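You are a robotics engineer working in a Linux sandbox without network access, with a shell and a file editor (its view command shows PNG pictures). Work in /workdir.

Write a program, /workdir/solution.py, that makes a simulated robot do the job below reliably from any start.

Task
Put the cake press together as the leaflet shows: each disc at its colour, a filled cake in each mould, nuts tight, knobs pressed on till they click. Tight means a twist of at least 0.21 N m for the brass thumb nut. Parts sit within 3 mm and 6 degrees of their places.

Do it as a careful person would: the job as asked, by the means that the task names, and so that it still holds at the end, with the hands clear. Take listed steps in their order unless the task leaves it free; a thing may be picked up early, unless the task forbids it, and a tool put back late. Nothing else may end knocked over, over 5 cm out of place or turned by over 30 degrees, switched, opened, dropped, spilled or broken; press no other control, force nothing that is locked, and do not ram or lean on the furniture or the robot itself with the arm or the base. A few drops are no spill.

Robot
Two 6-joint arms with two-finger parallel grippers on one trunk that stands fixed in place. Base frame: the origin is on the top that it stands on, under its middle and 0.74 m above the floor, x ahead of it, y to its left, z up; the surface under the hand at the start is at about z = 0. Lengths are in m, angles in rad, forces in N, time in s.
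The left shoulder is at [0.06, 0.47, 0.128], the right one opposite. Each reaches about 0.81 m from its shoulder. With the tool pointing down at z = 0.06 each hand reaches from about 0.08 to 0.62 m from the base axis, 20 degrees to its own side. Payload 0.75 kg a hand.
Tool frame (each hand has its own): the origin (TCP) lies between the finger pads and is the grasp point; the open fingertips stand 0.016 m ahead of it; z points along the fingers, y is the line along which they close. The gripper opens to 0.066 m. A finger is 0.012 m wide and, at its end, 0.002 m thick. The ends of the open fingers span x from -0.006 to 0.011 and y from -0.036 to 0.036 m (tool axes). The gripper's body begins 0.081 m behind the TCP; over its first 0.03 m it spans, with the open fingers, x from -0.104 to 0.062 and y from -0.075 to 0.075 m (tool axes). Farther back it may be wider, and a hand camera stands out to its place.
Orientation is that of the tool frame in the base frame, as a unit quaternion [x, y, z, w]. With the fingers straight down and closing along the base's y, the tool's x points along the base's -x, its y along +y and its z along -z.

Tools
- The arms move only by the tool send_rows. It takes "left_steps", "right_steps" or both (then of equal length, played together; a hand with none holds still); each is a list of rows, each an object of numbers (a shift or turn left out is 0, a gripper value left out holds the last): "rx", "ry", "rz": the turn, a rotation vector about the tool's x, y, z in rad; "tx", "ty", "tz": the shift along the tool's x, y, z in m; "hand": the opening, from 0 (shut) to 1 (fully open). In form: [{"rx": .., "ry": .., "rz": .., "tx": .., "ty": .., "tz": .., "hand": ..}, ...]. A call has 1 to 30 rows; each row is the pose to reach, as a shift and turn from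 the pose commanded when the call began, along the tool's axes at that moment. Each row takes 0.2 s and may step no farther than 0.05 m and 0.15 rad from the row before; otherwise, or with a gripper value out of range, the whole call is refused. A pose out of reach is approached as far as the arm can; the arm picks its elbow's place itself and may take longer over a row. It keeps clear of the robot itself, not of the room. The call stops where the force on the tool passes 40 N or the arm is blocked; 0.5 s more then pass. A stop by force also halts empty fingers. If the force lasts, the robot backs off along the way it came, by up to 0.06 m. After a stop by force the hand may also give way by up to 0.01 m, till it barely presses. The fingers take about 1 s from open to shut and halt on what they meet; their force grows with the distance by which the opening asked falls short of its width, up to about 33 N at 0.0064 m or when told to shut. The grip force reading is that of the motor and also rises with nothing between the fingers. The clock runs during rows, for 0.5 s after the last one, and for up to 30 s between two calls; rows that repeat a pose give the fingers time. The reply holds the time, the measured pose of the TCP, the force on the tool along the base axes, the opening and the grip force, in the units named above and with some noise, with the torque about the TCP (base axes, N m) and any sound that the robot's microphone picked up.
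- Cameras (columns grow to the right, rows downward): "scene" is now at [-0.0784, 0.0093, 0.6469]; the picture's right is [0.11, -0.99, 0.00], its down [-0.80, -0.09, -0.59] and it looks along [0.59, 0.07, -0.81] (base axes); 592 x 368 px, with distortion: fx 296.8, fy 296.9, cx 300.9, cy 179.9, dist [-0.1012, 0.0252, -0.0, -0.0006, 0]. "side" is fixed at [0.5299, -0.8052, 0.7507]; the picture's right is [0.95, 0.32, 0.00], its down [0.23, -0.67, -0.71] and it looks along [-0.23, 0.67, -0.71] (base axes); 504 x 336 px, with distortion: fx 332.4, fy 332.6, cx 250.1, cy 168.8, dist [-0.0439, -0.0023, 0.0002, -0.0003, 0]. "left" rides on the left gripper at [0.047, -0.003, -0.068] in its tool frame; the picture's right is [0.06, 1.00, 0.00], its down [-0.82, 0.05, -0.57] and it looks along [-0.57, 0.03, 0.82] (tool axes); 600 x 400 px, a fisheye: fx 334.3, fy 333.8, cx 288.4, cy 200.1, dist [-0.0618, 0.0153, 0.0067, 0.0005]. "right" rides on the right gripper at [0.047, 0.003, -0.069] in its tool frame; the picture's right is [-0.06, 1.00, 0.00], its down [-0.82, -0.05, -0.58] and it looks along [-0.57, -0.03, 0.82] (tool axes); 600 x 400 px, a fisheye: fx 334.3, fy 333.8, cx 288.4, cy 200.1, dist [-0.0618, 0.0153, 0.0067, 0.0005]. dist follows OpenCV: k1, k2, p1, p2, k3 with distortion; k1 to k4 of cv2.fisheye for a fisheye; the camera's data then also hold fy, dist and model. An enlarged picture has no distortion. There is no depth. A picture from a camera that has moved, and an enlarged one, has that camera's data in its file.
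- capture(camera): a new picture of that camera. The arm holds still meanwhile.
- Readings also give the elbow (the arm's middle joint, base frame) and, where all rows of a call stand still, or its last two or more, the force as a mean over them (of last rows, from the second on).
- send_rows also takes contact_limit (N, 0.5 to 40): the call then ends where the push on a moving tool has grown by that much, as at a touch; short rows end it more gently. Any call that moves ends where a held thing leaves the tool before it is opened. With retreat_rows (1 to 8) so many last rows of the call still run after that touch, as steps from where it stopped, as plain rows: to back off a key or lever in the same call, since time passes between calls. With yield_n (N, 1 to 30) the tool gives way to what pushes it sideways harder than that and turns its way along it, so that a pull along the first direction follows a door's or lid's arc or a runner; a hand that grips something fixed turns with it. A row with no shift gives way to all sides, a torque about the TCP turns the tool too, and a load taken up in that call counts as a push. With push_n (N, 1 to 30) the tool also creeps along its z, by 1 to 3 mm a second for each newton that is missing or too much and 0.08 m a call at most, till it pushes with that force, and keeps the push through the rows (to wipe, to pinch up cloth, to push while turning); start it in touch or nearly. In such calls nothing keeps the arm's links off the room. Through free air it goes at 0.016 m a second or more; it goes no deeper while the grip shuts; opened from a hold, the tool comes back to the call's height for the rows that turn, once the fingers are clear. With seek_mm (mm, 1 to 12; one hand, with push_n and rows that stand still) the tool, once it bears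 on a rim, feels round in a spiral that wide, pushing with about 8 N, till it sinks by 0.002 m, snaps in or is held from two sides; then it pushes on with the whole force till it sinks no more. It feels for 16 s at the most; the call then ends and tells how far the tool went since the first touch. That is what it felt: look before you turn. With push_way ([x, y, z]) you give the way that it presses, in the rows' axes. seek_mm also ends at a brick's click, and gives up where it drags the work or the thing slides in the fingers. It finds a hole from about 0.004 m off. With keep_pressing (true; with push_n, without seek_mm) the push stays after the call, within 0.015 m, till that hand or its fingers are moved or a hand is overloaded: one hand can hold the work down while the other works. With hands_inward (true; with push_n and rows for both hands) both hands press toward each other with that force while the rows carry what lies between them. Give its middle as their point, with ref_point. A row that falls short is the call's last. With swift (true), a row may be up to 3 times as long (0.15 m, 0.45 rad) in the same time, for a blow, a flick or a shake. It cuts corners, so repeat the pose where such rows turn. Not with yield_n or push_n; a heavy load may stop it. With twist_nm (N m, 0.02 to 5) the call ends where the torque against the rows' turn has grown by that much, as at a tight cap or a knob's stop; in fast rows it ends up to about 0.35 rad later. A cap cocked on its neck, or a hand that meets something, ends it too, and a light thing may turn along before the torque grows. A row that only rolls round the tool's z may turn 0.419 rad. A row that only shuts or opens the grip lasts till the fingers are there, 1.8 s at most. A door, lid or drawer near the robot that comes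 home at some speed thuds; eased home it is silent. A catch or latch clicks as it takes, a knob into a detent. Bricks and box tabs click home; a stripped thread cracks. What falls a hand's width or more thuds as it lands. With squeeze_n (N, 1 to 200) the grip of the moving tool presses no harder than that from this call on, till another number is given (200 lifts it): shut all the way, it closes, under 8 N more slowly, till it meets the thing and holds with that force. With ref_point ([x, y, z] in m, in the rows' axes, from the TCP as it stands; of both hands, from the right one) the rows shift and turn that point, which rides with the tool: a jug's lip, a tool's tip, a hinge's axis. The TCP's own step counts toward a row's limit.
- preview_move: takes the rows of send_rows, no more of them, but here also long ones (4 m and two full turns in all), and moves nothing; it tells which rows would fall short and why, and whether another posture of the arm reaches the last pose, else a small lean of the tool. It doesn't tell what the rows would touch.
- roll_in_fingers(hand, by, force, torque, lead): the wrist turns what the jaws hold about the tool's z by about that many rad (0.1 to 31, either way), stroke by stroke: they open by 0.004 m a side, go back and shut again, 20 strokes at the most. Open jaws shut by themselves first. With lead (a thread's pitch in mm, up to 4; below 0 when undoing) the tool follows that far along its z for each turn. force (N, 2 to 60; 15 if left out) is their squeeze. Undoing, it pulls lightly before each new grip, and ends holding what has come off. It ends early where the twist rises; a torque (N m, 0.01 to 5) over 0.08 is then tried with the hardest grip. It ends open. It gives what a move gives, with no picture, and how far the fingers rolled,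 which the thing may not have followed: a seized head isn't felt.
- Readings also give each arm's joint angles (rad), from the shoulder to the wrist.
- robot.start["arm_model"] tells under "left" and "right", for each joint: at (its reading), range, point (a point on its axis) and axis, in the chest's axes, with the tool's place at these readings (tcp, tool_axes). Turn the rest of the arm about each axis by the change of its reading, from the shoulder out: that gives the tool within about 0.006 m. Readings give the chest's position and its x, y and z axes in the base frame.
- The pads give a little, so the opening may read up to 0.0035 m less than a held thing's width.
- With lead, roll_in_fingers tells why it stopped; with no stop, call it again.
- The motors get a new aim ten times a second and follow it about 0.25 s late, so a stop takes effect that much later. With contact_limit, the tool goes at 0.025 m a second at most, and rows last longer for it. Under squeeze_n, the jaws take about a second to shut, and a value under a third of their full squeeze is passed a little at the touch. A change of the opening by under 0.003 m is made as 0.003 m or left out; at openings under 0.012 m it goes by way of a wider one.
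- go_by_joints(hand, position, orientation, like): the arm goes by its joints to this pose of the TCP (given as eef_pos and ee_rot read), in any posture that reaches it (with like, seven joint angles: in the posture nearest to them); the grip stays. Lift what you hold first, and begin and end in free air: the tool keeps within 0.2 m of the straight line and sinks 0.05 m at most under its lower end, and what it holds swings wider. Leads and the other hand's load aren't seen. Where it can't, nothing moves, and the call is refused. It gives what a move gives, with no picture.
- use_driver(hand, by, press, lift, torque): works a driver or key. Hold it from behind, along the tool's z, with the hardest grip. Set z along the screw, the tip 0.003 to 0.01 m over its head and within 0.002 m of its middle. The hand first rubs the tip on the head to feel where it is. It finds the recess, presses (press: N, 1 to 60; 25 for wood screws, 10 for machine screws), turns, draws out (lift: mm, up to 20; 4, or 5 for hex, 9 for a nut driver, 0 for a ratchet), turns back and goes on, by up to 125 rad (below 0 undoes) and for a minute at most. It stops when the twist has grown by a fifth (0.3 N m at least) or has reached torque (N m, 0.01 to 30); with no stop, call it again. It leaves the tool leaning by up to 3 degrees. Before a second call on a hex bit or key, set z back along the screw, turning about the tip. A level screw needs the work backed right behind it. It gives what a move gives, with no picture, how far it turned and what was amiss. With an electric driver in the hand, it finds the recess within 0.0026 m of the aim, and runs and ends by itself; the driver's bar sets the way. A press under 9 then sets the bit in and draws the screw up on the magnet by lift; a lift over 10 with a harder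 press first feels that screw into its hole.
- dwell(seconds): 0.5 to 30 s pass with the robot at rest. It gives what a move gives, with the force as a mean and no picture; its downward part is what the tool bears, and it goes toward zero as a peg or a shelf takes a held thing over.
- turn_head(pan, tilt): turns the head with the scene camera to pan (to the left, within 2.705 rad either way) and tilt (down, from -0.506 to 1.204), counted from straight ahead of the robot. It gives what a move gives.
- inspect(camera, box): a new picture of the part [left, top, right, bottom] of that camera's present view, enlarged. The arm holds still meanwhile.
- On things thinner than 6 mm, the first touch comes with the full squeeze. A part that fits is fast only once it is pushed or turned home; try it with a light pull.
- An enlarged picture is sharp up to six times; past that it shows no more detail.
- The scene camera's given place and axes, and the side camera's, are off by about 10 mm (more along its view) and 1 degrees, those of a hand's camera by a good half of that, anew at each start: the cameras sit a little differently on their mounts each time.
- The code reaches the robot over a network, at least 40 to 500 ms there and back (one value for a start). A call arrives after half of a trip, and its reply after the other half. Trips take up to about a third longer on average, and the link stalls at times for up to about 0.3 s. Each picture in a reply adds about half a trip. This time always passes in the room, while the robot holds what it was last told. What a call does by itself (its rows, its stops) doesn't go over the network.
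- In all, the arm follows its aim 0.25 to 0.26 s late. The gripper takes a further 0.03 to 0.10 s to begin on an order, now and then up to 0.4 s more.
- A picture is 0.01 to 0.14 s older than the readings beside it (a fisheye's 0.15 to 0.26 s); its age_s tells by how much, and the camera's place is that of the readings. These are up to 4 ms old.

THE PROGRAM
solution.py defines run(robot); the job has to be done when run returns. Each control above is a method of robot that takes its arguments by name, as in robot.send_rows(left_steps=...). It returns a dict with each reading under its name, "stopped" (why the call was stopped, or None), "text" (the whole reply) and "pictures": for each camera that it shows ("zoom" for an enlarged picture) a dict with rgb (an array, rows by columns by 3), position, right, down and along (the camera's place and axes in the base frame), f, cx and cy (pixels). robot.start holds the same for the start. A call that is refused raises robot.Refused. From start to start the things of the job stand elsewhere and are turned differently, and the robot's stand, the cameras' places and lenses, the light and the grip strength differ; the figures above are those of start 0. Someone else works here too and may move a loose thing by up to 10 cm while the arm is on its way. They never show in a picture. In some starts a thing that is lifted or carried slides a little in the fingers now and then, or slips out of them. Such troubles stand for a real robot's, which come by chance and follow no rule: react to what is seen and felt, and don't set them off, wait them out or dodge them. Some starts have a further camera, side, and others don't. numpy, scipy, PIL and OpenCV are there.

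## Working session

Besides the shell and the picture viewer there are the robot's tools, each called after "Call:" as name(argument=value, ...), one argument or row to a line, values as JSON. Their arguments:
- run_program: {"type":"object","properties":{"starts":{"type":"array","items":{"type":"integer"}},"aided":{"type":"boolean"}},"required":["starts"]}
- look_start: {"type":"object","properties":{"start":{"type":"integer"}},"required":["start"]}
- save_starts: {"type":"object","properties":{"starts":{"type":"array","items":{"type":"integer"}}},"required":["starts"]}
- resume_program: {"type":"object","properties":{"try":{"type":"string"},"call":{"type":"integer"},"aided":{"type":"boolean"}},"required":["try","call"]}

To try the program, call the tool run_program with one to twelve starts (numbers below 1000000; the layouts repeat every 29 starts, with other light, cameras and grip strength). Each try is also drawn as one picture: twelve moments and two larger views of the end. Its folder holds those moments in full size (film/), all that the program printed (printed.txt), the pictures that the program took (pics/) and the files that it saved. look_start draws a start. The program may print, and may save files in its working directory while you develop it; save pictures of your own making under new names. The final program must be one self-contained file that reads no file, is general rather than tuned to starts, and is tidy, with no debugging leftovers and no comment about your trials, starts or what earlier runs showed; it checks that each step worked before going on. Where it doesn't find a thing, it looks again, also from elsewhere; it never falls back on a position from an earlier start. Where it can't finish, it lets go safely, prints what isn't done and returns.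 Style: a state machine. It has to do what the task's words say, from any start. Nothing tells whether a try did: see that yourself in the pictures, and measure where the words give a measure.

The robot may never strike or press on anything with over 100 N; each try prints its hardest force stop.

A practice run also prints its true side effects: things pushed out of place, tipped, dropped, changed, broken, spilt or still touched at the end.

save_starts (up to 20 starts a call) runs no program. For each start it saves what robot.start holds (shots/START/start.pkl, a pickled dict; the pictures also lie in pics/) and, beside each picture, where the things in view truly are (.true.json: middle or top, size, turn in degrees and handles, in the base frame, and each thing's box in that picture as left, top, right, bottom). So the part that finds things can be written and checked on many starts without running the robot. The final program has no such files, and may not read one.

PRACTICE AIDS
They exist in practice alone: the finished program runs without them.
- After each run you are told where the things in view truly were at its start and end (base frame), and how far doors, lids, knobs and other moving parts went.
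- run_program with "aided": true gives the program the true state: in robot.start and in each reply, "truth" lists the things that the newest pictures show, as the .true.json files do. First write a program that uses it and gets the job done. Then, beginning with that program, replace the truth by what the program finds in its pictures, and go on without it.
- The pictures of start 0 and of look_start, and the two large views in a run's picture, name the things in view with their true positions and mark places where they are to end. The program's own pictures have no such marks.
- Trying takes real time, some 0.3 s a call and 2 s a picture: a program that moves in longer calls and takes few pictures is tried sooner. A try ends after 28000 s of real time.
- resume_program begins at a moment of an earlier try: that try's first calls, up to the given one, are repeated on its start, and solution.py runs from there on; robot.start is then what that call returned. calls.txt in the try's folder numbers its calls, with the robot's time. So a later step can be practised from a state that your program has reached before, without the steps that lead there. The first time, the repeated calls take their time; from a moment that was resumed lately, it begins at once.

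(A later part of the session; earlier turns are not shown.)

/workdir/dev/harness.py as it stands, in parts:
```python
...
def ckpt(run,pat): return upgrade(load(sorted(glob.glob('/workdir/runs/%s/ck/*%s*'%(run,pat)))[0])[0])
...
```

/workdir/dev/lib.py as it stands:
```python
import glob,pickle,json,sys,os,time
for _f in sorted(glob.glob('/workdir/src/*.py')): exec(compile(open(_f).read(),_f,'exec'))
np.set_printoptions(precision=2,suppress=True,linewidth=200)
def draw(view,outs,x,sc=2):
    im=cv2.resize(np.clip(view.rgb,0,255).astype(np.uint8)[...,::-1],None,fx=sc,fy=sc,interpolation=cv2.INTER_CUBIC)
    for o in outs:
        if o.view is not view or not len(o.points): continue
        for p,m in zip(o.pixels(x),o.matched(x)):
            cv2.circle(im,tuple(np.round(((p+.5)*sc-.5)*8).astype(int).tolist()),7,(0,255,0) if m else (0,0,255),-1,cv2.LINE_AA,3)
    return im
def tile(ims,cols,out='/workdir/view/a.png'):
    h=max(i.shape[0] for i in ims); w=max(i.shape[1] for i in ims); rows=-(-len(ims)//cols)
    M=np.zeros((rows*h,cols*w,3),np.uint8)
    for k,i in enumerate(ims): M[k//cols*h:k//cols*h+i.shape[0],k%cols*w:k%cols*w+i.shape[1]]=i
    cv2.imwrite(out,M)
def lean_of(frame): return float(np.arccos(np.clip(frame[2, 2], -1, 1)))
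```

```bash
cd /workdir && cat src/40_arm.py
```

```text
# ---------------------------------------------------------------------------
# The arms
# ---------------------------------------------------------------------------

UPPER_ARM = np.array([0.05955, 0.0, 0.3])
FOREARM = 0.3
HAND = 0.1997
REACH = 0.598
JOINT_LOW = np.array([-3.0, -1.75, 0.4, -3.0, 0.25, -2.98])
JOINT_HIGH = np.array([3.0, 1.19, 3.05, 3.0, 2.1, 2.98])
SIDEWAYS = np.array([0.0, 1.0, 0.0])
JOINT_AXES = np.array([UP, SIDEWAYS, SIDEWAYS, UP, SIDEWAYS, UP])
LINKS = np.array([0 * UP, UPPER_ARM, FOREARM * UP, 0 * UP, 0 * UP, HAND * UP])
STIFFNESS = np.array([43.0, 265.0, 227.0, 78.0, 37.0, 10.4])       # N m for each rad off the aim
SOFTNESS = np.array([8.0, 2.8, 1.4, 8.0, 7.0, 20.0]) * 1e-3        # rad of sag for each N m of weight
PLAY = np.array([2.2, 11.0, 7.0, 2.2, 3.0, 4.5]) * 1e-3            # rad lost to friction
PLAY_UNDER_LOAD = np.array([0.0, 1.2, 0.0, 0.0, 0.0, 0.0]) * 1e-3  # more rad for each N m
DROOP = np.array([0.0, 2.0, 0.0, 0.0, 0.0, 0.0]) * 1e-3             # rad beyond the softness
FULL_OPENING = 0.066
LEAST_TURN = np.array([0.5, 0.8, 0.8, 1.2, 1.2, 2.0]) * 1e-3        # rad worth a push
ROW_KEYS = ("tx", "ty", "tz", "rx", "ry", "rz")


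def turns_about(axis, angles):
    """The rotation matrices about one axis for an array of angles."""
    cross = np.cross(np.eye(3), axis)
    angles = np.asarray(angles)[..., None, None]
    return np.eye(3) + np.sin(angles) * cross + (1 - np.cos(angles)) * (cross @ cross)


def joint_frames(joints):
    """The frames of the six joints and of the tool, from the shoulder, for one posture or many."""
    joints = np.asarray(joints)
    frames = np.tile(np.eye(4), (*joints.shape[:-1], 7, 1, 1))
    turn = np.eye(3)
    for index, (axis, link) in enumerate(zip(JOINT_AXES, LINKS)):
        turn = turn @ turns_about(axis, joints[..., index])
        frames[..., index, :3, :3] = frames[..., index + 1, :3, :3] = turn
        frames[..., index + 1, :3, 3] = frames[..., index, :3, 3] + turn @ link
    return frames


def joints_at(tool):
    """The joint angles, elbow up, for one or many poses of the tool from the shoulder."""
    x, y, z = np.moveaxis(tool[..., :3, 3] - HAND * tool[..., :3, 2], -1, 0)
    upper, crook = length(UPPER_ARM), np.arctan2(UPPER_ARM[0], UPPER_ARM[2])
    bend = np.arccos(np.clip((x * x + y * y + z * z - upper ** 2 - FOREARM ** 2) / (2 * upper * FOREARM), -1, 1))
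    raised = np.arctan2(FOREARM * np.sin(bend), upper + FOREARM * np.cos(bend))
    waist, shoulder, elbow = np.arctan2(y, x), np.arctan2(np.hypot(x, y), z) - raised - crook, bend + crook
    rest = turns_about(SIDEWAYS, -shoulder - elbow) @ turns_about(UP, -waist) @ tool[..., :3, :3]
    return np.stack([waist, shoulder, elbow, np.arctan2(rest[..., 1, 2], rest[..., 0, 2]),
                     np.arccos(np.clip(rest[..., 2, 2], -1, 1)), np.arctan2(rest[..., 2, 1], -rest[..., 2, 0])], -1)


def levers(frames, point):
    """How each joint's turn moves a point that rides on it."""
    axes = np.einsum("nij,nj->ni", frames[:6, :3, :3], JOINT_AXES)
    return np.cross(axes, point - frames[:6, :3, 3])


def gravity_torques(joints, load):
    """What the links' weight and a load at the tool (kg) ask of each joint."""
    frames = joint_frames(joints)
    places = frames[:, :3, 3]
    masses = ((0.8, 0.7 * places[2], 2),
              (0.74, places[2] + 0.63 * (places[4] - places[2]), 3),
              (0.9, apply(frames[6], [-0.012, 0, -0.1]), 6),
              (load, places[6], 6))
    torques = np.zeros(6)
    for mass, centre, count in masses:
        torques[:count] -= 9.81 * mass * levers(frames, centre)[:count, 2]
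    return torques


class Setback(Exception):
    """A step did not have the result it should."""


def finger_edges(opening):
    """The edges of both fingers as the hand's camera sees them, in the tool's frame."""
    shape = Shape(1.0)
    corners = np.array([(18.5, 24.8, -36), (8.3, 1.9, 15.6), (8.3, 0, 15.8), (-1.7, 0, 15.8), (-20.6, 5.3, -37)])
    for side in (-1, 1):
        finger = (corners + (0, opening / MM / 2, 0)) * (1, side, 1)
        for start, end in zip(finger, finger[1:]):
            shape.line(start, end)
    return shape


class Geometry:
    """Where an arm's tool and camera truly are for given readings, learnt from pictures.

    The errors are those of the camera's mount, the joints' zeros, their give under load
    and the shoulder's pose, six numbers each.
    """

    SPREAD = np.repeat([0.008, 0.012, 0.04, 0.04, 0.001, 0.003, 0.002, 0.003], 3)
    NOISE = np.repeat([0.0005, 0.002], 3)

    def __init__(self, shoulder, mount):
        self.shoulder, self.given_mount = shoulder, mount
        self.errors, self.expected = np.zeros(24), np.zeros(24)
        self.certainty = np.diag(1 / self.SPREAD)
        self.sightings = []

    @property
    def mount(self):
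        return self.given_mount @ nudged(np.eye(4), self.errors[:6])

    @property
    def base(self):
        return nudged(self.shoulder, self.errors[18:])

    @property
    def zeros(self):
        return self.errors[6:12]

    def slack(self, joints, load):
        return self.zeros + self.errors[12:18] * gravity_torques(joints, load)

    def tool_at(self, joints, load):
        return self.base @ joint_frames(joints + self.slack(joints, load))[6]

    def readings_for(self, joints, load):
        return joints - self.slack(joints, load)

    def learn_mount(self, pictures):
        """Finds the camera's mount from pictures of the fingers, each with their opening."""
        def placing(twist):
            return inverse(self.given_mount @ nudged(np.eye(4), twist))

        shapes = [(view, finger_edges(opening)) for view, opening in pictures]
        outlines = [Outline(view, shape.points, shape.tangents, placing) for view, shape in shapes]
        shifts = span(0.016, 0.001)
        trials = twists(x=shifts, y=shifts, z=span(0.03, 0.003))
        score = sum(outline.thinned(80).likeness(trials, 3) for outline in outlines)
        twist, covariance = fit(outlines, trials[score.argmax()], self.SPREAD[:6], (8, 6, 5, 4, 3, 2, 2, 2))
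        if np.mean([outline.matched(twist).mean() for outline in outlines]) < 0.5:
            raise Setback("the fingers were not found in the hand's picture")
        self.errors[:6] = self.expected[:6] = twist
        self.certainty[:6, :6] = whitening(covariance + np.diag((self.NOISE / 10) ** 2))

    def learn(self, joints, camera, covariance):
        """Takes in one more measured pose of the camera."""
        self.sightings.append((joints, camera, whitening(covariance + np.diag(self.NOISE ** 2))))

        def misfit(errors):
            self.errors = errors
            gaps = [weight @ difference(inverse(seen) @ self.tool_at(read, 0) @ self.mount, np.eye(4))
                    for read, seen, weight in self.sightings]
            return np.concatenate(gaps + [self.certainty @ (errors - self.expected)])

        self.errors = least_squares(misfit, self.errors, x_scale=self.SPREAD, max_nfev=6).x


def whitening(covariance):
    return np.linalg.inv(np.linalg.cholesky(covariance))


class Arm:
    """One arm. Its aims allow for sag and friction; its poses and joints are the true ones."""

    def __init__(self, robot, hand):
        self.robot, self.hand = robot, hand
        self.side = np.sign(SHOULDERS[hand][1])
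        self.shoulder = upright(*np.array(SHOULDERS[hand]) * MM, 0.128)
        self.held = None      # a part, with its pose in the tool's frame
        self.command = None   # the pose last commanded, from the shoulder
        self.clicked = False  # whether it has heard something snap home
        self.read(robot.start)
        given = View(robot.start["pictures"][hand]).given
        self.geometry = Geometry(self.shoulder, inverse(self.shoulder @ self.read_pose) @ given)

    def read(self, reply):
        matrix = Rotation.from_quat(reply[self.hand + "_ee_rot"]).as_matrix()
        self.read_pose = inverse(self.shoulder) @ pose(matrix, reply[self.hand + "_eef_pos"])
        coarse = np.delete(reply[self.hand + "_joint angles"], 2) * np.where(JOINT_AXES @ UP, -self.side, 1)
        frames = joint_frames(coarse)
        rest = self.read_pose[:3, 3] - frames[6, :3, 3]
        self.readings = coarse + np.linalg.lstsq(levers(frames, frames[6, :3, 3]).T, rest, rcond=0.02)[0]
        self.opening = reply[self.hand + "_gripper_width"]
        self.squeeze = reply[self.hand + "_gripper_force"]
        self.clicked |= any(sound in str(reply.get("heard")) for sound in ("snap", "click"))
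        return reply

    @property
    def load(self):
        return self.held.kind.mass if self.held else 0.0

    @property
    def joints(self):
        return self.readings + self.geometry.slack(self.readings, self.load)

    @property
    def base(self):
        return self.geometry.base

    @property
    def limits(self):
        return np.array([JOINT_LOW, JOINT_HIGH]) + self.geometry.zeros

    @property
    def tool(self):
        return self.base @ joint_frames(self.joints)[6]

    def joints_for(self, tool):
        return joints_at(inverse(self.base) @ tool)

    def aim(self, joints, sense):
        """The command that brings the joints there as they turn in the given senses."""
        readings = self.geometry.readings_for(joints, self.load)
        torques = gravity_torques(readings, self.load)
        play = PLAY + PLAY_UNDER_LOAD * np.abs(torques)
        return joint_frames(readings - DROOP - SOFTNESS * torques + sense * play)[6]

    def relax(self):
        """Commands the arm to stay where it is without pressing on anything."""
        aim = self.aim(self.joints, 0)
        goal = self.shoulder @ aim
        self.read(self.robot.go_by_joints(hand=self.hand, position=goal[:3, 3].tolist(),
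                                          orientation=Rotation.from_matrix(goal[:3, :3]).as_quat().tolist()))
        self.command = aim

    def send(self, aims, opening=None, **options):
        """Sends one row for each aim; an aim of None holds the command."""
        if self.command is None:
            self.relax()
        rows = []
        for aim in aims:
            step = np.eye(4) if aim is None else inverse(self.command) @ aim
            rows.append(dict(zip(ROW_KEYS, difference(step, np.eye(4)).tolist())))
            if opening is not None:
                rows[-1]["hand"] = float(np.clip(opening / FULL_OPENING, 0, 1))
        reply = self.read(self.robot.send_rows(**{self.hand + "_steps": rows}, **options))
        if reply["stopped"] or "push_n" in options or "out of reach" in reply["text"]:
            self.command = None
        elif aims[-1] is not None:
            self.command = aims[-1]
        return reply

    def follow(self, path):
        """Moves smoothly through joint angles that lie close together."""
        path = np.vstack([self.joints, np.clip(path, *self.limits)])
        tools = joint_frames(path)[:, 6]
        steps = np.array([difference(after, before) for before, after in zip(tools, tools[1:])])
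        turns = np.abs(np.diff(path, axis=0))
        times = np.r_[0, np.cumsum(np.maximum.reduce([length(steps[:, :3]) / 0.022, length(steps[:, 3:]) / 0.075,
                                                      turns.max(1) / 0.075]) + 1e-9)]
        count = int(max(times[-1], 20 * np.sqrt(min(turns.sum(0).max(), 1)))) + 1
        if count > 28:
            half = np.searchsorted(times, times[-1] / 2)
            self.follow(path[1:half + 1])
            self.follow(path[half + 1:])
            return
        share = np.linspace(0, 1, count + 1)
        rows = np.array([np.interp(share ** 2 * (3 - 2 * share) * times[-1], times, angles) for angles in path.T]).T
        senses = np.sign(np.diff(rows, axis=0)) * (turns.sum(0) > LEAST_TURN)
        aims = [self.aim(joints, sense) for joints, sense in zip(rows[1:], senses)]
        reply = self.send(aims + [aims[-1], self.aim(rows[-1], 0)], swift=True)
        if reply["stopped"]:
            raise Setback(f"the {self.hand} arm was stopped: {reply['stopped']}")

    def move_straight(self, goal):
        start = self.tool
        way = difference(goal, start)
        way[3:] *= np.abs(way[3:]) > 0.004
        count = int(max(length(way[:3]) / 0.01, length(way[3:]) / 0.03)) + 1
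        self.follow([self.joints_for(nudged(start, way * (step + 1) / count)) for step in range(count)])

    def settle(self, goal, tolerance, tries=5):
        """Moves to the goal again and again till the tool is that close beside it."""
        for _ in range(tries):
            error = difference(goal, self.tool)
            if length(error[:2]) < tolerance and abs(error[2]) < tolerance + MM and length(error[3:]) < 0.012:
                return
            self.move_straight(goal)
        error = difference(goal, self.tool)
        if length(error[:2]) > tolerance + 0.003 or abs(error[2]) > 0.008:
            raise Setback(f"the {self.hand} hand does not get where it should")

    def push(self, tool, force):
        """Pushes from that pose of the tool with about that force."""
        joints = self.joints_for(tool)
        frames = joint_frames(joints)
        torques = levers(frames, frames[6, :3, 3]) @ force
        sense = np.clip(torques / min(1, 0.3 * length(force)), -1, 1)
        return self.send([self.aim(joints + torques / STIFFNESS, sense)] * 3, swift=True)

    def sink_till_touch(self, depth=0.3, force=6):
        """Lets the tool sink under a light push till it rests on something, or by the depth."""
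        start, sunk = self.tool, 0.0
        while sunk < depth:
            self.push(shifted(start, -sunk * UP), -force * UP)
            before, sunk = sunk, start[2, 3] - self.tool[2, 3]
            if sunk < before + MM:
                return

    def roll(self, angle, step, sink=0.0, **options):
        """Turns the last joint by the angle, a step in each row, while the tool sinks."""
        joints, count = self.joints, int(abs(angle) / step) + 1
        turns = self.joints_for(shifted(self.tool, -sink * UP)) - joints
        turns[5] = angle
        sense = np.sign(turns) * (np.abs(turns) > LEAST_TURN)
        return self.send([self.aim(joints + turns * (row + 1) / count, sense) for row in range(count)],
                         swift=True, **options)

    def open(self, opening):
        self.send([None] * 2, opening, squeeze_n=200)

    def shut(self, force):
        self.send([None] * 4, 0.0, squeeze_n=force)

    @property
    def empty(self):
        """Whether shut fingers have met each other."""
        return self.opening < 0.002

    def grips(self, width):
        return 0.75 * width - 0.002 < self.opening < width + 0.002 and self.squeeze > 0.6

    def capture(self):
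        return View(self.robot.capture(camera=self.hand)["pictures"][self.hand])

    def look(self):
        """A picture from the hand, with its true pose and the fingers masked."""
        view = self.capture()
        view.camera = self.tool @ self.geometry.mount
        points = finger_edges(self.opening).points
        mask = np.zeros(view.blocked.shape, np.uint8)
        for side in (-1, 1):
            finger = points[side * points[:, 1] > 0]
            root = [(x, side * (self.opening / 2 + y), -0.055) for x in (-0.029, 0.027) for y in (0.005, 0.03)]
            pixels = view.project(apply(self.tool, np.vstack([finger, root])))
            cv2.fillConvexPoly(mask, cv2.convexHull(np.int32(pixels)), 1)
        view.blocked = cv2.dilate(mask, np.ones((11, 11))) > 0
        return view
```

```bash
cd /workdir/dev && cat harness.py script.py wrapper.py rd.py tr.py sk.py
```

```text
"""Development wrapper: log.txt, overlays (ov/), checkpoints (ck/NCALL_STATE.pkl)."""
import sys; sys.path.insert(0,'/workdir/dev')
import lib,io,traceback
from lib import *
CONST={k:v for k,v in vars(lib).items() if isinstance(v,(Kind,Shape))}
CONST.update({k.name+'.shape':k.shape for k in KINDS})
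LEVELS={}
class P(pickle.Pickler):
    def persistent_id(s,o):
        if isinstance(o,Spy): return 'robot'
        if isinstance(o,lib.State): return 'State.'+o.name
        if isinstance(o,np.ndarray) and o.ndim==3 and o.shape[0]>800 and o.min()<0:
            f=LEVELS.get(id(o))
            if not f: f=LEVELS[id(o)]='/workdir/view/levels_%d.npy'%time.time_ns(); np.save(f,o.astype(np.float16))
            return f
        for k,v in CONST.items():
            if v is o: return k
class U(pickle.Unpickler):
    robot=None
    def persistent_load(s,k):
        if k.endswith('.npy'):
            if k not in LEVELS: LEVELS[k]=np.load(k).astype(np.float32); LEVELS[id(LEVELS[k])]=k
            return LEVELS[k]
        return s.robot if k=='robot' else lib.State[k[6:]] if k.startswith('State.') else CONST[k]
def save(o,f): P(open(f,'wb')).dump(o)
def load(f,robot=None): u=U(open(f,'rb')); u.robot=robot; return u.load()
LOGF=None
def log(*a):
    print(*a,file=LOGF or sys.stdout,flush=True)
def f1(v): return '['+' '.join('%.1f'%x for x in np.ravel(v))+']'
KNOWN=('stops so far','clock','left_','right_','chest','head pan','left joints','right joints')
class Spy:
    def __init__(s,robot,n=0): s.r=robot; s.n=n; s.start=robot.start; s.Refused=robot.Refused; s.clock=0; s.truth=None; s.replies=[]
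    def __getattr__(s,name):
        def call(**kw):
            r=getattr(s.r,name)(**kw); s.n+=name!='preview_move'; s.clock=r.get('clock',s.clock); s.last=r
            if r.get('truth') and r.get('pictures'): s.truth=r['truth']
            s.replies.append((s.n,name,kw,{k:v for k,v in r.items() if k!='pictures'}))
            if name not in('capture','inspect'):
                x=[l for l in r['text'].split('\n') if l.strip() and not l.startswith(KNOWN)]
                if x: log('    #%d %s:'%(s.n,name),' / '.join(x)[:600])
            return r
        return call
_reg=lib.register; NOV=[0]
def register(things,view,pivot,spread,others=(),trials=None,blur=2.0,tries=1):
    r=_reg(things,view,pivot,spread,others,trials,blur,tries)
    if view.size[0]<1000 and LOGF and not QUIET[0] and sys._getframe(1).f_code.co_name!='best_rest':
        NOV[0]+=1; t=things[0]; name=t.kind.name if t.kind else 'plate' if len(things)==1 else 'all'
        log('    ov%d %s %s m=%.2f'%(NOV[0],sys._getframe(2 if sys._getframe(1).f_code.co_name=='measure' else 1).f_code.co_name,name,r[1]),f1(difference(inverse(pivot)@r[0]@pivot,np.eye(4))*1000))
        cv2.imwrite('ov/%d.jpg'%NOV[0],overlay(things,view,r[0],others))
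        v=object.__new__(View); v.__dict__.update(view.__dict__,_directions={},rgb=view.rgb.astype(np.float16))
        save((things,v,pivot,spread,others,trials,blur,tries),'ov/%d.pkl'%NOV[0])
    return r
QUIET=[False]
def loadov(f):
    a=list(load(f)); a[1].rgb=a[1].rgb.astype(np.float32); return a
def overlay(things,view,motion,others,sc=1):
    mv=[t.moved(motion) for t in things]; oth=[o for o in others if o not in things]
    e=np.vstack([visible_edges(t,view,mv+oth) for t in mv])
    return draw(view,[Outline(view,e[:,:3],e[:,3:],lambda x:inverse(view.camera))],0,sc)
lib.register=register
def begin(robot,ck=None):
    global LOGF
    LOGF=open('log.txt','w'); os.makedirs('ov',exist_ok=True); os.makedirs('ck',exist_ok=True)
    if ck:
        spy=Spy(robot,int(os.path.basename(ck).split('_')[0])); A,spy.start=load(ck,spy)
        upgrade(A)
        for k,v in dict(failures=Counter(),nudges=0,tight=False).items(): A.__dict__.setdefault(k,v)
    else: spy=Spy(robot); A=Assembly(spy)
    return A,spy
def go(A,spy,until=lambda A:False):
    try:
        while A.state is not State.DONE and not until(A):
            st=A.state; slim={'pictures':{'scene':spy.start['pictures']['scene']}}
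            save((A,slim),'ck/%04d_%s.pkl'%(spy.n,st.name)); t=time.process_time(); n=spy.n
            so=sys.stdout; sys.stdout=buf=io.StringIO()
            try: A.step()
            finally: sys.stdout=so
            if buf.getvalue(): print(buf.getvalue(),end=''); log('!!',buf.getvalue().strip())
            x=''
            if st is State.CHOOSE and A.state is State.APPROACH:
                T=A.transfer; x='%s %d %s %s from %s lean %.0f cost %.1f'%(A.job[0].name,A.job[1],T.pick.arm.hand,'final' if T.final else 'to '+f1(T.goal[:2,3]*1000),f1(T.part.place*1000),180-lean_of(T.pick.tool)/DEG,T.cost)
            elif A.arm and A.arm.held: x='w=%.1f part-goal %s'%(A.arm.opening*1000,f1(((A.arm.tool@A.arm.held.frame)[:3,3]-A.transfer.goal[:3,3])*1000))
            elif st in(State.VERIFY,State.VERIFY_CAKE): x='part-goal %s tilt %.1f'%(f1((A.transfer.part.place-A.transfer.goal[:3,3])*1000),lean_of(A.transfer.part.frame)/DEG)+' '+truth_near(spy,A.job[0].name,A.transfer.goal[:3,3]+A.job[0].height/2*UP)
            log('%s%s #%d t=%.0f cpu=%.1f'%('' if st is State.CHOOSE else '  ',st.name,n,spy.clock,time.process_time()-t),x)
        save((A,{'pictures':{'scene':spy.start['pictures']['scene']}}),'ck/%04d_END.pkl'%spy.n)
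    except Exception: log(traceback.format_exc()); print(traceback.format_exc()[-600:])
    pickle.dump(spy.replies,open('replies.pkl','wb'))
def rundir(n): return sorted(glob.glob('/workdir/runs/%s*'%n.rstrip('/')))[0]
def picture(run,n):
    f=[f for f in glob.glob(rundir(run)+'/pics/%03d_*.json'%n) if 'true' not in f][0]
    d=json.load(open(f)); d['rgb']=cv2.imread(f[:-4]+'png')[...,::-1]; return d
def replies(run): return {n:(name,kw,r) for n,name,kw,r in pickle.load(open(rundir(run)+'/replies.pkl','rb'))}
class Replay:
    """Feeds the zoom pictures of a run, from call n on."""
    def __init__(s,run,n=0):
        s.run=run; s.ns=sorted(int(os.path.basename(f).split('_')[0]) for f in glob.glob(rundir(run)+'/pics/*zoom*.png')); s.ns=[k for k in s.ns if k>n]
        s.start={'pictures':{'scene':dict(json.load(open('/workdir/start0/pics/000_scene.json')),rgb=np.zeros((368,592,3)))}}
    def inspect(s,**kw): return {'pictures':{'zoom':picture(s.run,s.ns.pop(0))}}
def showplan(plan,things,out='/workdir/view/a.png',sc=1):
    im=overlay(things,plan,np.eye(4),[]); cv2.imwrite(out,cv2.resize(im,None,fx=sc,fy=sc,interpolation=cv2.INTER_AREA))
def truth_near(spy,name,near):
    T=spy.truth['things'] if isinstance(spy.truth,dict) else spy.truth or []
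    c=sorted([t for t in T if name in t['name']],key=lambda t:length(np.array(t['centre'])-near))
    return 'TRUE %s tilt %s'%(f1((np.array(c[0]['centre'])-near)*1000),c[0]['tilt']) if c else ''
def upgrade(A):
    if A.transfer: A.transfer.__dict__.setdefault('grip',Grip(A.transfer.part.kind,getattr(A.transfer,'lean',0.0)))
    for a in A.arms: a.__dict__.setdefault('clicked',False)
    A.bench.__dict__.setdefault('first_levels',None); A.bench.__dict__.setdefault('ghosts',[])
    if not any(t.shape is MAST for t in A.bench.furniture): A.bench.furniture.append(Thing(MAST,MAST_POSE))
    return A
def ckpt(run,pat): return upgrade(load(sorted(glob.glob('/workdir/runs/%s/ck/*%s*'%(run,pat)))[0])[0])
def at_job(run,job):
    for f in sorted(glob.glob('/workdir/runs/%s/ck/*CHOOSE*'%run)):
        A=load(f)[0]
        if len(A.bench.seated)==JOBS.index(job): return upgrade(A)
def pic_of_call(run,call):
    R=replies(run); ns=sorted({int(os.path.basename(f).split('_')[0]) for f in glob.glob(rundir(run)+'/pics/*.png')}-{0})
    calls=[n for n in sorted(R) if R[n][0] in('capture','inspect')]; assert len(ns)==len(calls),(len(ns),len(calls))
    return picture(run,ns[calls.index(call)])
go(A,spy)
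import sys; sys.path.insert(0,'/workdir/dev')
from harness import *
def run(robot):
    ck=open('/workdir/dev/resume.txt').read().split()
    A,spy=begin(robot,glob.glob(rundir(ck[0])+'/ck/%s*'%ck[1])[0] if ck and robot.start.get('clock',1)>0 else None)
    exec(open('/workdir/dev/script.py').read(),dict(globals(),A=A,spy=spy))
import sys; sys.path.insert(0,'/workdir/dev')
from harness import *
run,a0,b0=sys.argv[1],int(sys.argv[2]),int(sys.argv[3]); R=replies(run)
cks=sorted(glob.glob(rundir(run)+'/ck/*'),key=os.path.getmtime); last=None
for n in range(a0,b0+1):
    if n not in R or 'left_eef_pos' not in R[n][2]: continue
    ck=[f for f in cks if int(os.path.basename(f)[:4])<n][-1]
    if ck!=last: A,_=load(ck); last=ck; print(os.path.basename(ck))
    name,kw,r=R[n]; h=kw.get('hand') or ('left' if 'left_steps' in kw else 'right'); a=[x for x in A.arms if x.hand==h][0]; a.read(r)
    x=difference(a.tool@a.held.frame,A.transfer.goal)[:3] if a.held else difference(a.tool,(A.stance if a is A.arm or not A.transfer.brace else A.transfer.brace).tool)[:3]
    print(n,name[:4],len(kw.get(h+'_steps',[])),h[0],'t%.0f'%r['clock'],f1(x*1000),'w%.1f'%(r[h+'_gripper_width']*1000),'g%.0f'%r[h+'_gripper_force'],'F',f1(r.get(h+'_mean force',r[h+'_contact_force'])),'Mz',r[h+'_moment'][2],'roll %.2f'%a.readings[5])
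"""tr.py RUN a b x y names: truth of things nearest to (x,y) mm for each call"""
from harness import *
R=replies(sys.argv[1]); c=np.array(sys.argv[4:6],float)*MM
for n in range(int(sys.argv[2]),int(sys.argv[3])+1):
    name,kw,r=R[n]
    if name in('capture','inspect'): continue
    h=kw.get('hand') or ('left' if 'left_steps' in kw else 'right'); rows=kw.get(h+'_steps',[{}]); o=rows[-1].get('hand')
    out='%d %s n%d %s z%.0f w%.1f g%.1f'%(n,h[0],len(rows),'ask %.1f'%(o*66) if o is not None else '',r[h+'_eef_pos'][2]*1e3,r[h+'_gripper_width']*1e3,r[h+'_gripper_force'])
    for k in sys.argv[6:]:
        T=[t for t in r.get('truth') or [] if k in t['name']]
        if T: t=min(T,key=lambda t:length(t['centre'][:2]-c)); out+=' %s %d,%d,%d/%d'%(k,*np.round((np.array(t['centre'])-(*c,0))*1e3),t['tilt'])
    print(out)
"""sk.py RUN: cake height at release and landing"""
from harness import *
for d in sorted(glob.glob('/workdir/runs/%s*'%sys.argv[1])):
    run=d.split('/')[-1]; R=replies(run); out=[]
    for f in sorted(glob.glob(d+'/ck/*SINK_CAKE*')):
        A=load(f)[0]; n=int(os.path.basename(f)[:4]); seat=A.transfer.goal[:3,3]; h=A.arm.hand
        def tr(k,name='cake'):
            c=sorted([x for x in R[k][2].get('truth') or [] if name in x['name']],key=lambda x:length(np.array(x['centre'])[:2]-seat[:2]))
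            return (np.array(c[0]['centre'])-(.0007,0,0)-seat,c[0]['tilt']) if c else (np.zeros(3)*np.nan,-1)
        k=[k for k in range(n+1,n+9) if k in R and 'squeeze_n' in R[k][1]]
        if not k: continue
        k=k[0]
        out.append('l%.0f n%d w%.0f>%.0f fall %.0f>%.0f t%d mz%.0f'%(180-lean_of(A.arm.tool)/DEG,k-n-1,R[k-1][2][h+'_gripper_width']*1e3,R[k][2][h+'_gripper_width']*1e3,tr(k-1)[0][2]*1e3-13,tr(k)[0][2]*1e3-13,tr(k+1)[1],tr(k+1,'mould')[0][2]*1e3-11))
    print(run[9:],' | '.join(out))
```

```bash
cd /workdir/dev && grep -n "CAKE\|cake" ../runs/058_start20/log.txt | grep -v "^.*ov[0-9]" | head -40; python - <<'E'
from harness import *
A=ckpt('058_start20','SINK_CAKE'); print(A.bench.plate.place)
E
```

```text
190:CHOOSE #246 t=460 cpu=1.6 cake 0 right final from [273.7 -335.9 4.0] lean 30 cost 6.7
204:  SINK_CAKE #272 t=533 cpu=0.1 
205:  VIEW_CAKE #279 t=562 cpu=1.0 
208:  VERIFY_CAKE #287 t=562 cpu=0.1 part-goal [2.0 -2.2 0.0] tilt 0.0 TRUE [2.6 -1.9 0.0] tilt 0
209:  CENTRE_CAKE #288 t=582 cpu=0.1 
210:  VIEW_CAKE #299 t=587 cpu=0.6 
213:  VERIFY_CAKE #302 t=587 cpu=0.1 part-goal [1.6 0.6 0.0] tilt 0.0 TRUE [1.6 0.1 0.0] tilt 0
215:CHOOSE #303 t=587 cpu=1.1 cake 1 right final from [347.3 -350.2 4.0] lean 10 cost 2.1
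229:!! Setback in SINK_CAKE: the cake does not leave the fingers
230:  SINK_CAKE #328 t=652 cpu=0.1 w=39.6 part-goal [-1.5 0.5 16.8]
241:!! Setback in SINK_CAKE: the cake does not leave the fingers
242:  SINK_CAKE #352 t=688 cpu=0.1 w=39.6 part-goal [-2.1 -1.2 16.6]
254:CHOOSE #376 t=712 cpu=1.1 cake 1 right final from [346.3 -350.2 4.1] lean 10 cost 2.5
268:!! Setback in SINK_CAKE: the cake does not leave the fingers
269:  SINK_CAKE #402 t=778 cpu=0.1 w=39.9 part-goal [-2.4 0.2 16.6]
280:  SINK_CAKE #428 t=811 cpu=0.1 
281:  VIEW_CAKE #433 t=838 cpu=0.9 
284:  VERIFY_CAKE #440 t=838 cpu=0.1 part-goal [-3.0 -0.9 0.0] tilt 0.0 TRUE [-2.4 0.1 0.0] tilt 0
285:  CENTRE_CAKE #441 t=857 cpu=0.1 
286:  VIEW_CAKE #452 t=862 cpu=0.6 
289:  VERIFY_CAKE #455 t=862 cpu=0.1 part-goal [-1.2 -0.0 0.0] tilt 0.0 TRUE [-1.4 1.1 0.0] tilt 0
291:CHOOSE #456 t=862 cpu=1.1 cake 2 right final from [421.1 -364.9 4.0] lean 0 cost 0.0
305:  SINK_CAKE #483 t=930 cpu=0.1 
306:  VIEW_CAKE #490 t=936 cpu=0.9 
309:  VERIFY_CAKE #493 t=936 cpu=0.2 part-goal [3.0 -1.3 0.0] tilt 0.0 TRUE [3.6 -1.9 0.0] tilt 0
310:  CENTRE_CAKE #494 t=958 cpu=0.1 
311:  VIEW_CAKE #507 t=964 cpu=0.9 
314:  VERIFY_CAKE #510 t=964 cpu=0.1 part-goal [1.0 0.4 0.0] tilt 0.0 TRUE [1.6 0.1 0.0] tilt 0
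[0.3  0.06 0.  ]
```

```bash
cd /workdir/dev && python tr.py 058_start20 326 338 300 60 cake mould; echo; python tr.py 058_start20 350 361 300 60 cake mould; echo;  python tr.py 058_start20 400 411 300 60 cake mould; echo; python tr.py 058_start20 426 434 300 60 cake mould; python sk.py 058
```

```text
326 r n4  z96 w41.3 g4.2 cake -1,6,79/0 mould 0,5,41/0
327 r n4  z97 w41.3 g3.9 cake -1,5,80/0 mould 0,5,41/0
329 r n8  z75 w39.9 g5.2 cake 0,6,57/0 mould -1,5,41/0
330 r n4  z75 w39.9 g5.5 cake -1,5,58/0 mould -1,4,41/0
331 r n2 ask 41.9 z75 w40.3 g0.1 cake -1,5,58/0 mould -1,4,41/0
332 r n4 ask 0.0 z75 w39.6 g6.7 cake -1,5,58/0 mould -1,4,41/0
333 r n2 ask 43.1 z75 w39.9 g0.0 cake -1,5,57/0 mould -1,4,41/0
334 r n4 ask 0.0 z75 w39.6 g6.6 cake -1,5,57/0 mould -1,4,41/0
335 r n2 ask 44.6 z75 w39.9 g0.0 cake -1,5,57/0 mould -1,4,41/0
336 r n4 ask 0.0 z75 w39.6 g6.8 cake -1,5,57/0 mould -1,4,41/0
337 r n1  z76 w39.6 g7.2 cake -1,5,57/0 mould -1,4,41/0

350 r n4  z98 w39.9 g7.0 cake -2,4,80/0 mould -1,4,41/0
351 r n4  z96 w39.6 g7.6 cake -1,5,78/0 mould -1,4,41/0
353 r n8  z76 w39.6 g6.7 cake -1,5,57/0 mould -1,4,41/0
354 r n4  z75 w39.6 g6.6 cake -1,3,57/0 mould -1,4,41/0
355 r n2 ask 41.6 z75 w39.6 g0.2 cake -1,3,57/0 mould -1,4,41/0
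356 r n4 ask 0.0 z75 w39.6 g7.3 cake -1,3,57/0 mould -1,4,41/0
357 r n2 ask 43.1 z75 w39.6 g0.1 cake -1,3,57/0 mould -1,3,41/0
358 r n4 ask 0.0 z75 w39.6 g7.6 cake -2,3,57/0 mould -1,4,41/0
359 r n2 ask 44.6 z75 w39.6 g0.1 cake -2,3,57/0 mould -1,3,41/0
360 r n4 ask 0.0 z75 w39.6 g7.2 cake -2,3,57/0 mould -1,4,41/0
361 r n1  z75 w39.6 g7.1 cake -2,3,57/0 mould -1,4,41/0

400 r n4  z99 w41.9 g4.1 cake -2,5,82/0 mould -1,4,41/0
401 r n4  z98 w41.9 g3.9 cake -2,4,81/0 mould -1,4,41/0
403 r n8  z75 w40.9 g4.8 cake -1,4,58/0 mould -1,3,41/0
404 r n4  z75 w40.6 g4.3 cake -1,4,58/1 mould -1,3,41/0
405 r n2 ask 42.6 z75 w40.6 g0.1 cake -1,4,58/0 mould -1,3,41/0
406 r n4 ask 0.0 z74 w40.3 g5.7 cake -1,4,58/0 mould -1,3,41/0
407 r n2 ask 43.8 z74 w40.6 g0.0 cake -1,4,58/0 mould -1,4,41/0
408 r n4 ask 0.0 z74 w39.9 g6.6 cake -2,4,58/0 mould -1,4,41/0
409 r n2 ask 44.9 z75 w40.6 g0.0 cake -2,5,57/0 mould -2,4,41/0
410 r n4 ask 0.0 z74 w39.9 g6.7 cake -2,5,57/0 mould -2,4,41/0
411 r n1  z74 w39.9 g5.9 cake -2,5,57/1 mould -2,4,41/0

426 r n4  z96 w39.9 g6.6 cake -2,4,78/0 mould -2,4,41/0
428 r n4  z96 w39.9 g6.5 cake -2,4,79/0 mould -2,4,41/0
429 r n7  z77 w39.9 g5.9 cake -2,3,60/0 mould -2,4,41/0
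430 r n4  z76 w39.9 g6.2 cake -2,5,59/1 mould -2,4,41/0
431 r n2 ask 41.9 z76 w39.6 g0.1 cake -3,5,43/0 mould -2,4,41/0
432 r n4 ask 0.0 z75 w0.0 g20.0 cake -3,5,43/0 mould -2,4,41/0
433 r n8  z100 w0.0 g19.7 cake -3,5,43/0 mould -2,4,41/0
434 r n1  z99 w0.0 g19.7 cake -3,5,43/0 mould -2,4,41/0
17 l10 n1 w41>41 fall 17>17 t0 mz0 | l0 n2 w40>40 fall 16>16 t1 mz0 | l0 n3 w41>43 fall 15>-0 t0 mz0
2 l30 n1 w41>43 fall 19>-0 t0 mz0 | l10 n1 w42>43 fall 19>-0 t0 mz0 | l0 n2 w42>43 fall 16>-0 t0 mz0
20 l30 n2 w41>42 fall 18>18 t1 mz0 | l10 n2 w40>40 fall 15>15 t0 mz0 | l10 n2 w40>40 fall 14>14 t0 mz0 | l10 n2 w41>41 fall 15>15 t0 mz0 | l10 n2 w40>40 fall 16>-0 t0 mz0 | l0 n2 w41>41 fall 14>14 t1 mz0
23 l20 n1 w41>43 fall 17>-0 t0 mz0 | l0 n2 w41>42 fall 15>-0 t0 mz0 | l0 n1 w42>43 fall 16>-0 t0 mz0
25 l30 n1 w42>44 fall 19>-0 t0 mz0 | l10 n1 w41>43 fall 19>-0 t0 mz0 | l0 n1 w42>43 fall 16>-0 t0 mz0
27 l10 n1 w40>41 fall 17>15 t1 mz0 | l0 n1 w42>42 fall 16>16 t0 mz0 | l0 n1 w41>41 fall 15>15 t3 mz0
```

```bash
cd /workdir && cat src/25_parts.py
```

```text
STATIONS = (82, 0, -82)
POSTS = (138, -138)
MARK_X = -43
SHOULDERS = {"left": (60, 470), "right": (60, -470)}


def plate_shape():
    shape = Shape().box((-55.9, 42.1), (-158.1, 158.1), (0, 15.8)).box((-13, 13), (-180, 180), (0, 9))
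    for z in (1.4, 15.1):
        shape.rectangle((-55.3, 41.4), (-157.5, 157.5), z, spacing=3)
    for y in STATIONS:
        shape.rectangle((MARK_X - 8, MARK_X + 8.1), (y - 22, y + 22), 16.4)
        shape.cylinder(4.8, 16, 20, (0, y)).cylinder(3.15, 16, 22.3, (0, y), outlined=False)
        shape.circle(4.8, 20, (0, y)).circle(3.15, 22.3, (0, y))
    for y in POSTS:
        shape.cylinder(9, 16, 102.1, (0, y)).cylinder(3.8, 102.1, 124, (0, y))
        shape.circle(9, 16.3, (0, y)).circle(9, 102.1, (0, y)).circle(3, 125, (0, y))
    return shape


def bar_shape():
    shape = Shape().box((-16, 16), (-155, 155), (0, 12))
    for z in (0, 12):
        shape.rectangle((-16, 16), (-155, 155), z, spacing=3)
    for y in STATIONS + POSTS:
        shape.circle(7.05 if y in STATIONS else 4.7, 12, (0, y))
    return shape


def cake_shape(radius, widest, squash=1.0):
    slope = np.arange(-90, 91, 10) * DEG
    shape = Shape(roughness=2).cylinder(24, 0, 26, outlined=False)
    return shape.turned(radius - 8 + 8 * np.cos(slope), widest + 13 * np.sin(slope), squash)


def knob_shape():
    shape = Shape(1.5, roughness=1.2).turned((10.3, 15.8, 15.8, 14, 8), (0, 10.8, 20, 25, 27))
    for radius, low, high in ((15.9, 10.8, 20), (14, 20, 25), (10.3, 0, 10.8)):
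        shape.cylinder(radius, low, high, outlined=False)
    return shape.circle(3.5, 0).circle(10.3, 0).circle(14, 25)


def tray_shape():
    shape = Shape().box((-128, 128), (-55, 55), (0, 4))
    for side in (-1, 1):
        shape.box(sorted((side * 116, side * 128)), (-55, 55), (0, 12))
        shape.box((-128, 128), sorted((side * 44, side * 55)), (0, 12))
    return shape


def stand_shape():
    """The fixed parts of the robot: the feet of the arms and of the head's mast."""
    shape = Shape().cylinder(50, 0, 42, outlined=False).cylinder(31, 0, 107, outlined=False)
    shape.box((-34, 34), (-34, 34), (0, 62))
    for x, y in SHOULDERS.values():
        inward = -np.sign(y)
        shape.cylinder(101, 0, 10, (x, y), outlined=False).cylinder(72, 0, 85, (x, y), outlined=False)
        shape.cylinder(60, 0, 165, (x, y), outlined=False).box((x - 200, x), (y - 55, y + 55), (0, 80))
        shape.line((x - 42, y + inward * 101.3, 0), (x + 42, y + inward * 101.3, 0))
        shape.line((x - 42, y + inward * 101.3, 0), (x - 88, y + inward * 55.3, 0))
        shape.line((x + 42, y + inward * 101.3, 0), (x + 101.3, y + inward * 42, 0))
        shape.line((x + 101.5, y - 42, 10), (x + 101.5, y + 42, 10))
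    return shape


PLATE = plate_shape()
STAND = stand_shape()
MAST = Shape().box((-18, 18), (-18, 18), (0, 600))
MAST_POSE = pose(rotation([0, -18.8 * DEG, 0]), (-0.003, 0, 0.105))
TRAY = tray_shape()
TRAY_FLOOR = 0.004
LEAFLET = Shape().box((-3, 100), (-215, 215), (0, 300))
LEAFLET_LEAN = 33 * DEG
WALL = Shape().box((750, 900), (-900, 900), (0, 900))
TABLE = np.array([[-0.075, -0.64], [0.74, 0.64]])
WOOD = np.array([0.75, 0.60, 0.40])
PASTRY = np.array([0.97, 0.88, 0.57])


@dataclass(frozen=True, eq=False)
class Kind:
    """A kind of part: what it looks like, how it is held and where it goes (m)."""

    name: str
    shape: Shape
    places: tuple   # along the plate, in mm
    ring: tuple     # radius and height of its clearest circle
    width: float    # between the fingers
    hold: float     # height of the fingertips over its underside
    seat: float     # height of its underside when in place
    entry: float    # height of its underside where it meets what it fits onto
    mass: float
    fall: float = 0.0    # how far over its seat it is when the fingers near what it goes into
    perch: float = 0.0   # how far over its seat it rests till it is screwed or pressed home
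    halts: tuple = ()      # heights of its underside at which it may catch on the way down
    leeway: float = 1.0    # how far off centre it may stay, if nothing else keeps it in the middle
    squeeze: float = 200   # the hardest grip that it bears, in N
    rests: tuple = ()      # how it lies after a fall: its tilt in degrees, and how high its origin is then

    @property
    def height(self):
        return self.shape.bounds()[1][2]

    @property
    def middle(self):
        """The middle of its widest piece."""
        return UP * (np.mean(self.shape.cylinders[0][3:5]) if self.shape.cylinders else self.height / 2)

    def resting_poses(self, spot, step):
        """Every way, to a step in degrees, in which it can rest with its middle over a spot."""
        poses = []
        for tilt, height in ((0, 0), *self.rests):
            for yaw in range(0, 360, step) if tilt % 180 else [0]:
                turn = rotation(yaw * DEG * UP) @ rotation([tilt * DEG, 0, 0])
                poses.append(pose(turn, spot + height * UP - turn @ self.middle * (1, 1, 0)))
        return poses


DISC = Kind("disc", Shape().cylinder(25.6, 1.2, 11.7).cylinder(23.8, 11.7, 14, outlined=False)
            .circle(5.5, 0).circle(25.6, 1.2).circle(25.6, 11.7).circle(23.8, 14),
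            STATIONS, (0.0255, 0.012), width=0.0512, hold=0.004, seat=0.016, entry=0.0225, mass=0.03,
            rests=((90, 0.0256), (180, 0.014)))
MOULD = Kind("mould", Shape().cylinder(28.9, 0, 50, bore=26.55)
             .circle(28.9, 0).circle(26.55, 0).circle(28.9, 50).circle(26.55, 50),
             STATIONS, (0.028, 0.05), width=0.0578, hold=0.032, seat=0.016, entry=0.03, mass=0.08,
             halts=(0.023,), rests=((90, 0.029),))
CAKE = Kind("cake", cake_shape(24, 9),
            STATIONS, (0.026, 0.013), width=0.048, hold=0.0125, seat=0.03, entry=0.066, mass=0.04, fall=0.029,
            leeway=0.0018, squeeze=6)
PLUNGER = Kind("plunger", Shape().cylinder(25.6, 0.5, 11.7).cylinder(5.95, 11.7, 101)
               .cylinder(3.85, 101, 110).cylinder(2, 110, 114, outlined=False)
               .circle(25.6, 0.5).circle(25.6, 11.7).circle(5.95, 11.7).circle(5.95, 101),
               STATIONS, (0.0256, 0.0117), width=0.0119, hold=0.06, seat=0.056, entry=0.066, mass=0.06,
               halts=(0.06,), leeway=0.0013, rests=((102, 0.0273),))
BAR = Kind("bar", bar_shape(),
           (0,), (0.007, 0.012), width=0.032, hold=0.003, seat=0.102, entry=0.17, mass=0.25,
           halts=(0.16, 0.151, 0.144))
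NUT = Kind("nut", Shape(1.5).cylinder(14.3, 7.8, 18.1).cylinder(9, 0, 7.8)
           .circle(4.3, 0).circle(9, 0).circle(14.3, 7.8).circle(14.3, 18.1).circle(4.3, 18.1),
           POSTS, (0.0143, 0.018), width=0.029, hold=0.007, seat=0.114, entry=0.125, mass=0.04, perch=0.0075,
           rests=((47, 0.0058), (90, 0.0146), (180, 0.0181)))
KNOB = Kind("knob", knob_shape(),
            STATIONS, (0.0165, 0.018), width=0.032, hold=0.01, seat=0.157, entry=0.17, mass=0.02, perch=0.002,
            leeway=0.0018, rests=((90, 0.016), (180, 0.027)))
KINDS = (DISC, MOULD, CAKE, PLUNGER, BAR, NUT, KNOB)
LOBED_NUT = (Shape(1.2).cylinder(13.6, 6, 18.1, outlined=False).cylinder(9, 0, 6).circle(4.3, 0).circle(9, 0)
             .lobes(14.1, 0.5, 12, 6).lobes(14.1, 0.5, 12, 18.1).circle(4.3, 18.1))
HELD_CAKE = cake_shape(24, 9, 0.89)
SUNK_CAKE = cake_shape(23.5, 12)   # as it looks at the bottom of a mould
MOULD_MOUTH = Shape().cylinder(60, 49, 50, bore=27, outlined=False)


@dataclass(eq=False)
class Thing:
    """A shape at a pose in the room."""

    shape: Shape
    frame: np.ndarray
    kind: Kind = None
    colour: np.ndarray = None
    match: float = 0.0   # the share of its outline that a picture bore out

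    @property
    def place(self):
        return self.frame[:3, 3]

    @property
    def centre(self):
        return apply(self.frame, self.kind.middle)

    @property
    def axis(self):
        return self.frame[:3, 2]

    @property
    def tilt(self):
        return np.arccos(np.clip(self.frame[2, 2], -1, 1))

    @property
    def fallen(self):
        return self.frame[2, 2] < 0.8

    @property
    def on_side(self):
        return abs(self.frame[2, 2]) < 0.8

    def moved(self, motion):
        return replace(self, frame=motion @ self.frame)

    def distance(self, points):
        return self.shape.distance(apply(inverse(self.frame), points))


def balls_in(xs, ys, zs, radius):
    """Balls (x, y, z, radius) that fill a box given in millimetres."""
    axes = [np.linspace(low + 0.7 * radius, high - 0.7 * radius, max(2, round((high - low) / radius / 1.5)))
            for low, high in (xs, ys, zs)]
    return np.array([(*centre, radius) for centre in itertools.product(*axes)]) * MM


def part_balls(part):
    """Balls that fill a part, in the frame that its pose is given in."""
    balls = [balls_in(*(box.T / MM), 6) for box in part.shape.boxes]
    for _, _, radius, low, high, _ in part.shape.cylinders:
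        for z in np.linspace(low, high, int((high - low) / 0.012) + 2):
            rim = Shape(12).circle(radius / MM, z / MM).points
            balls.append(np.c_[rim, np.zeros(len(rim))])
    balls = np.vstack(balls)
    return np.c_[apply(part.frame, balls[:, :3]), balls[:, 3]]
```

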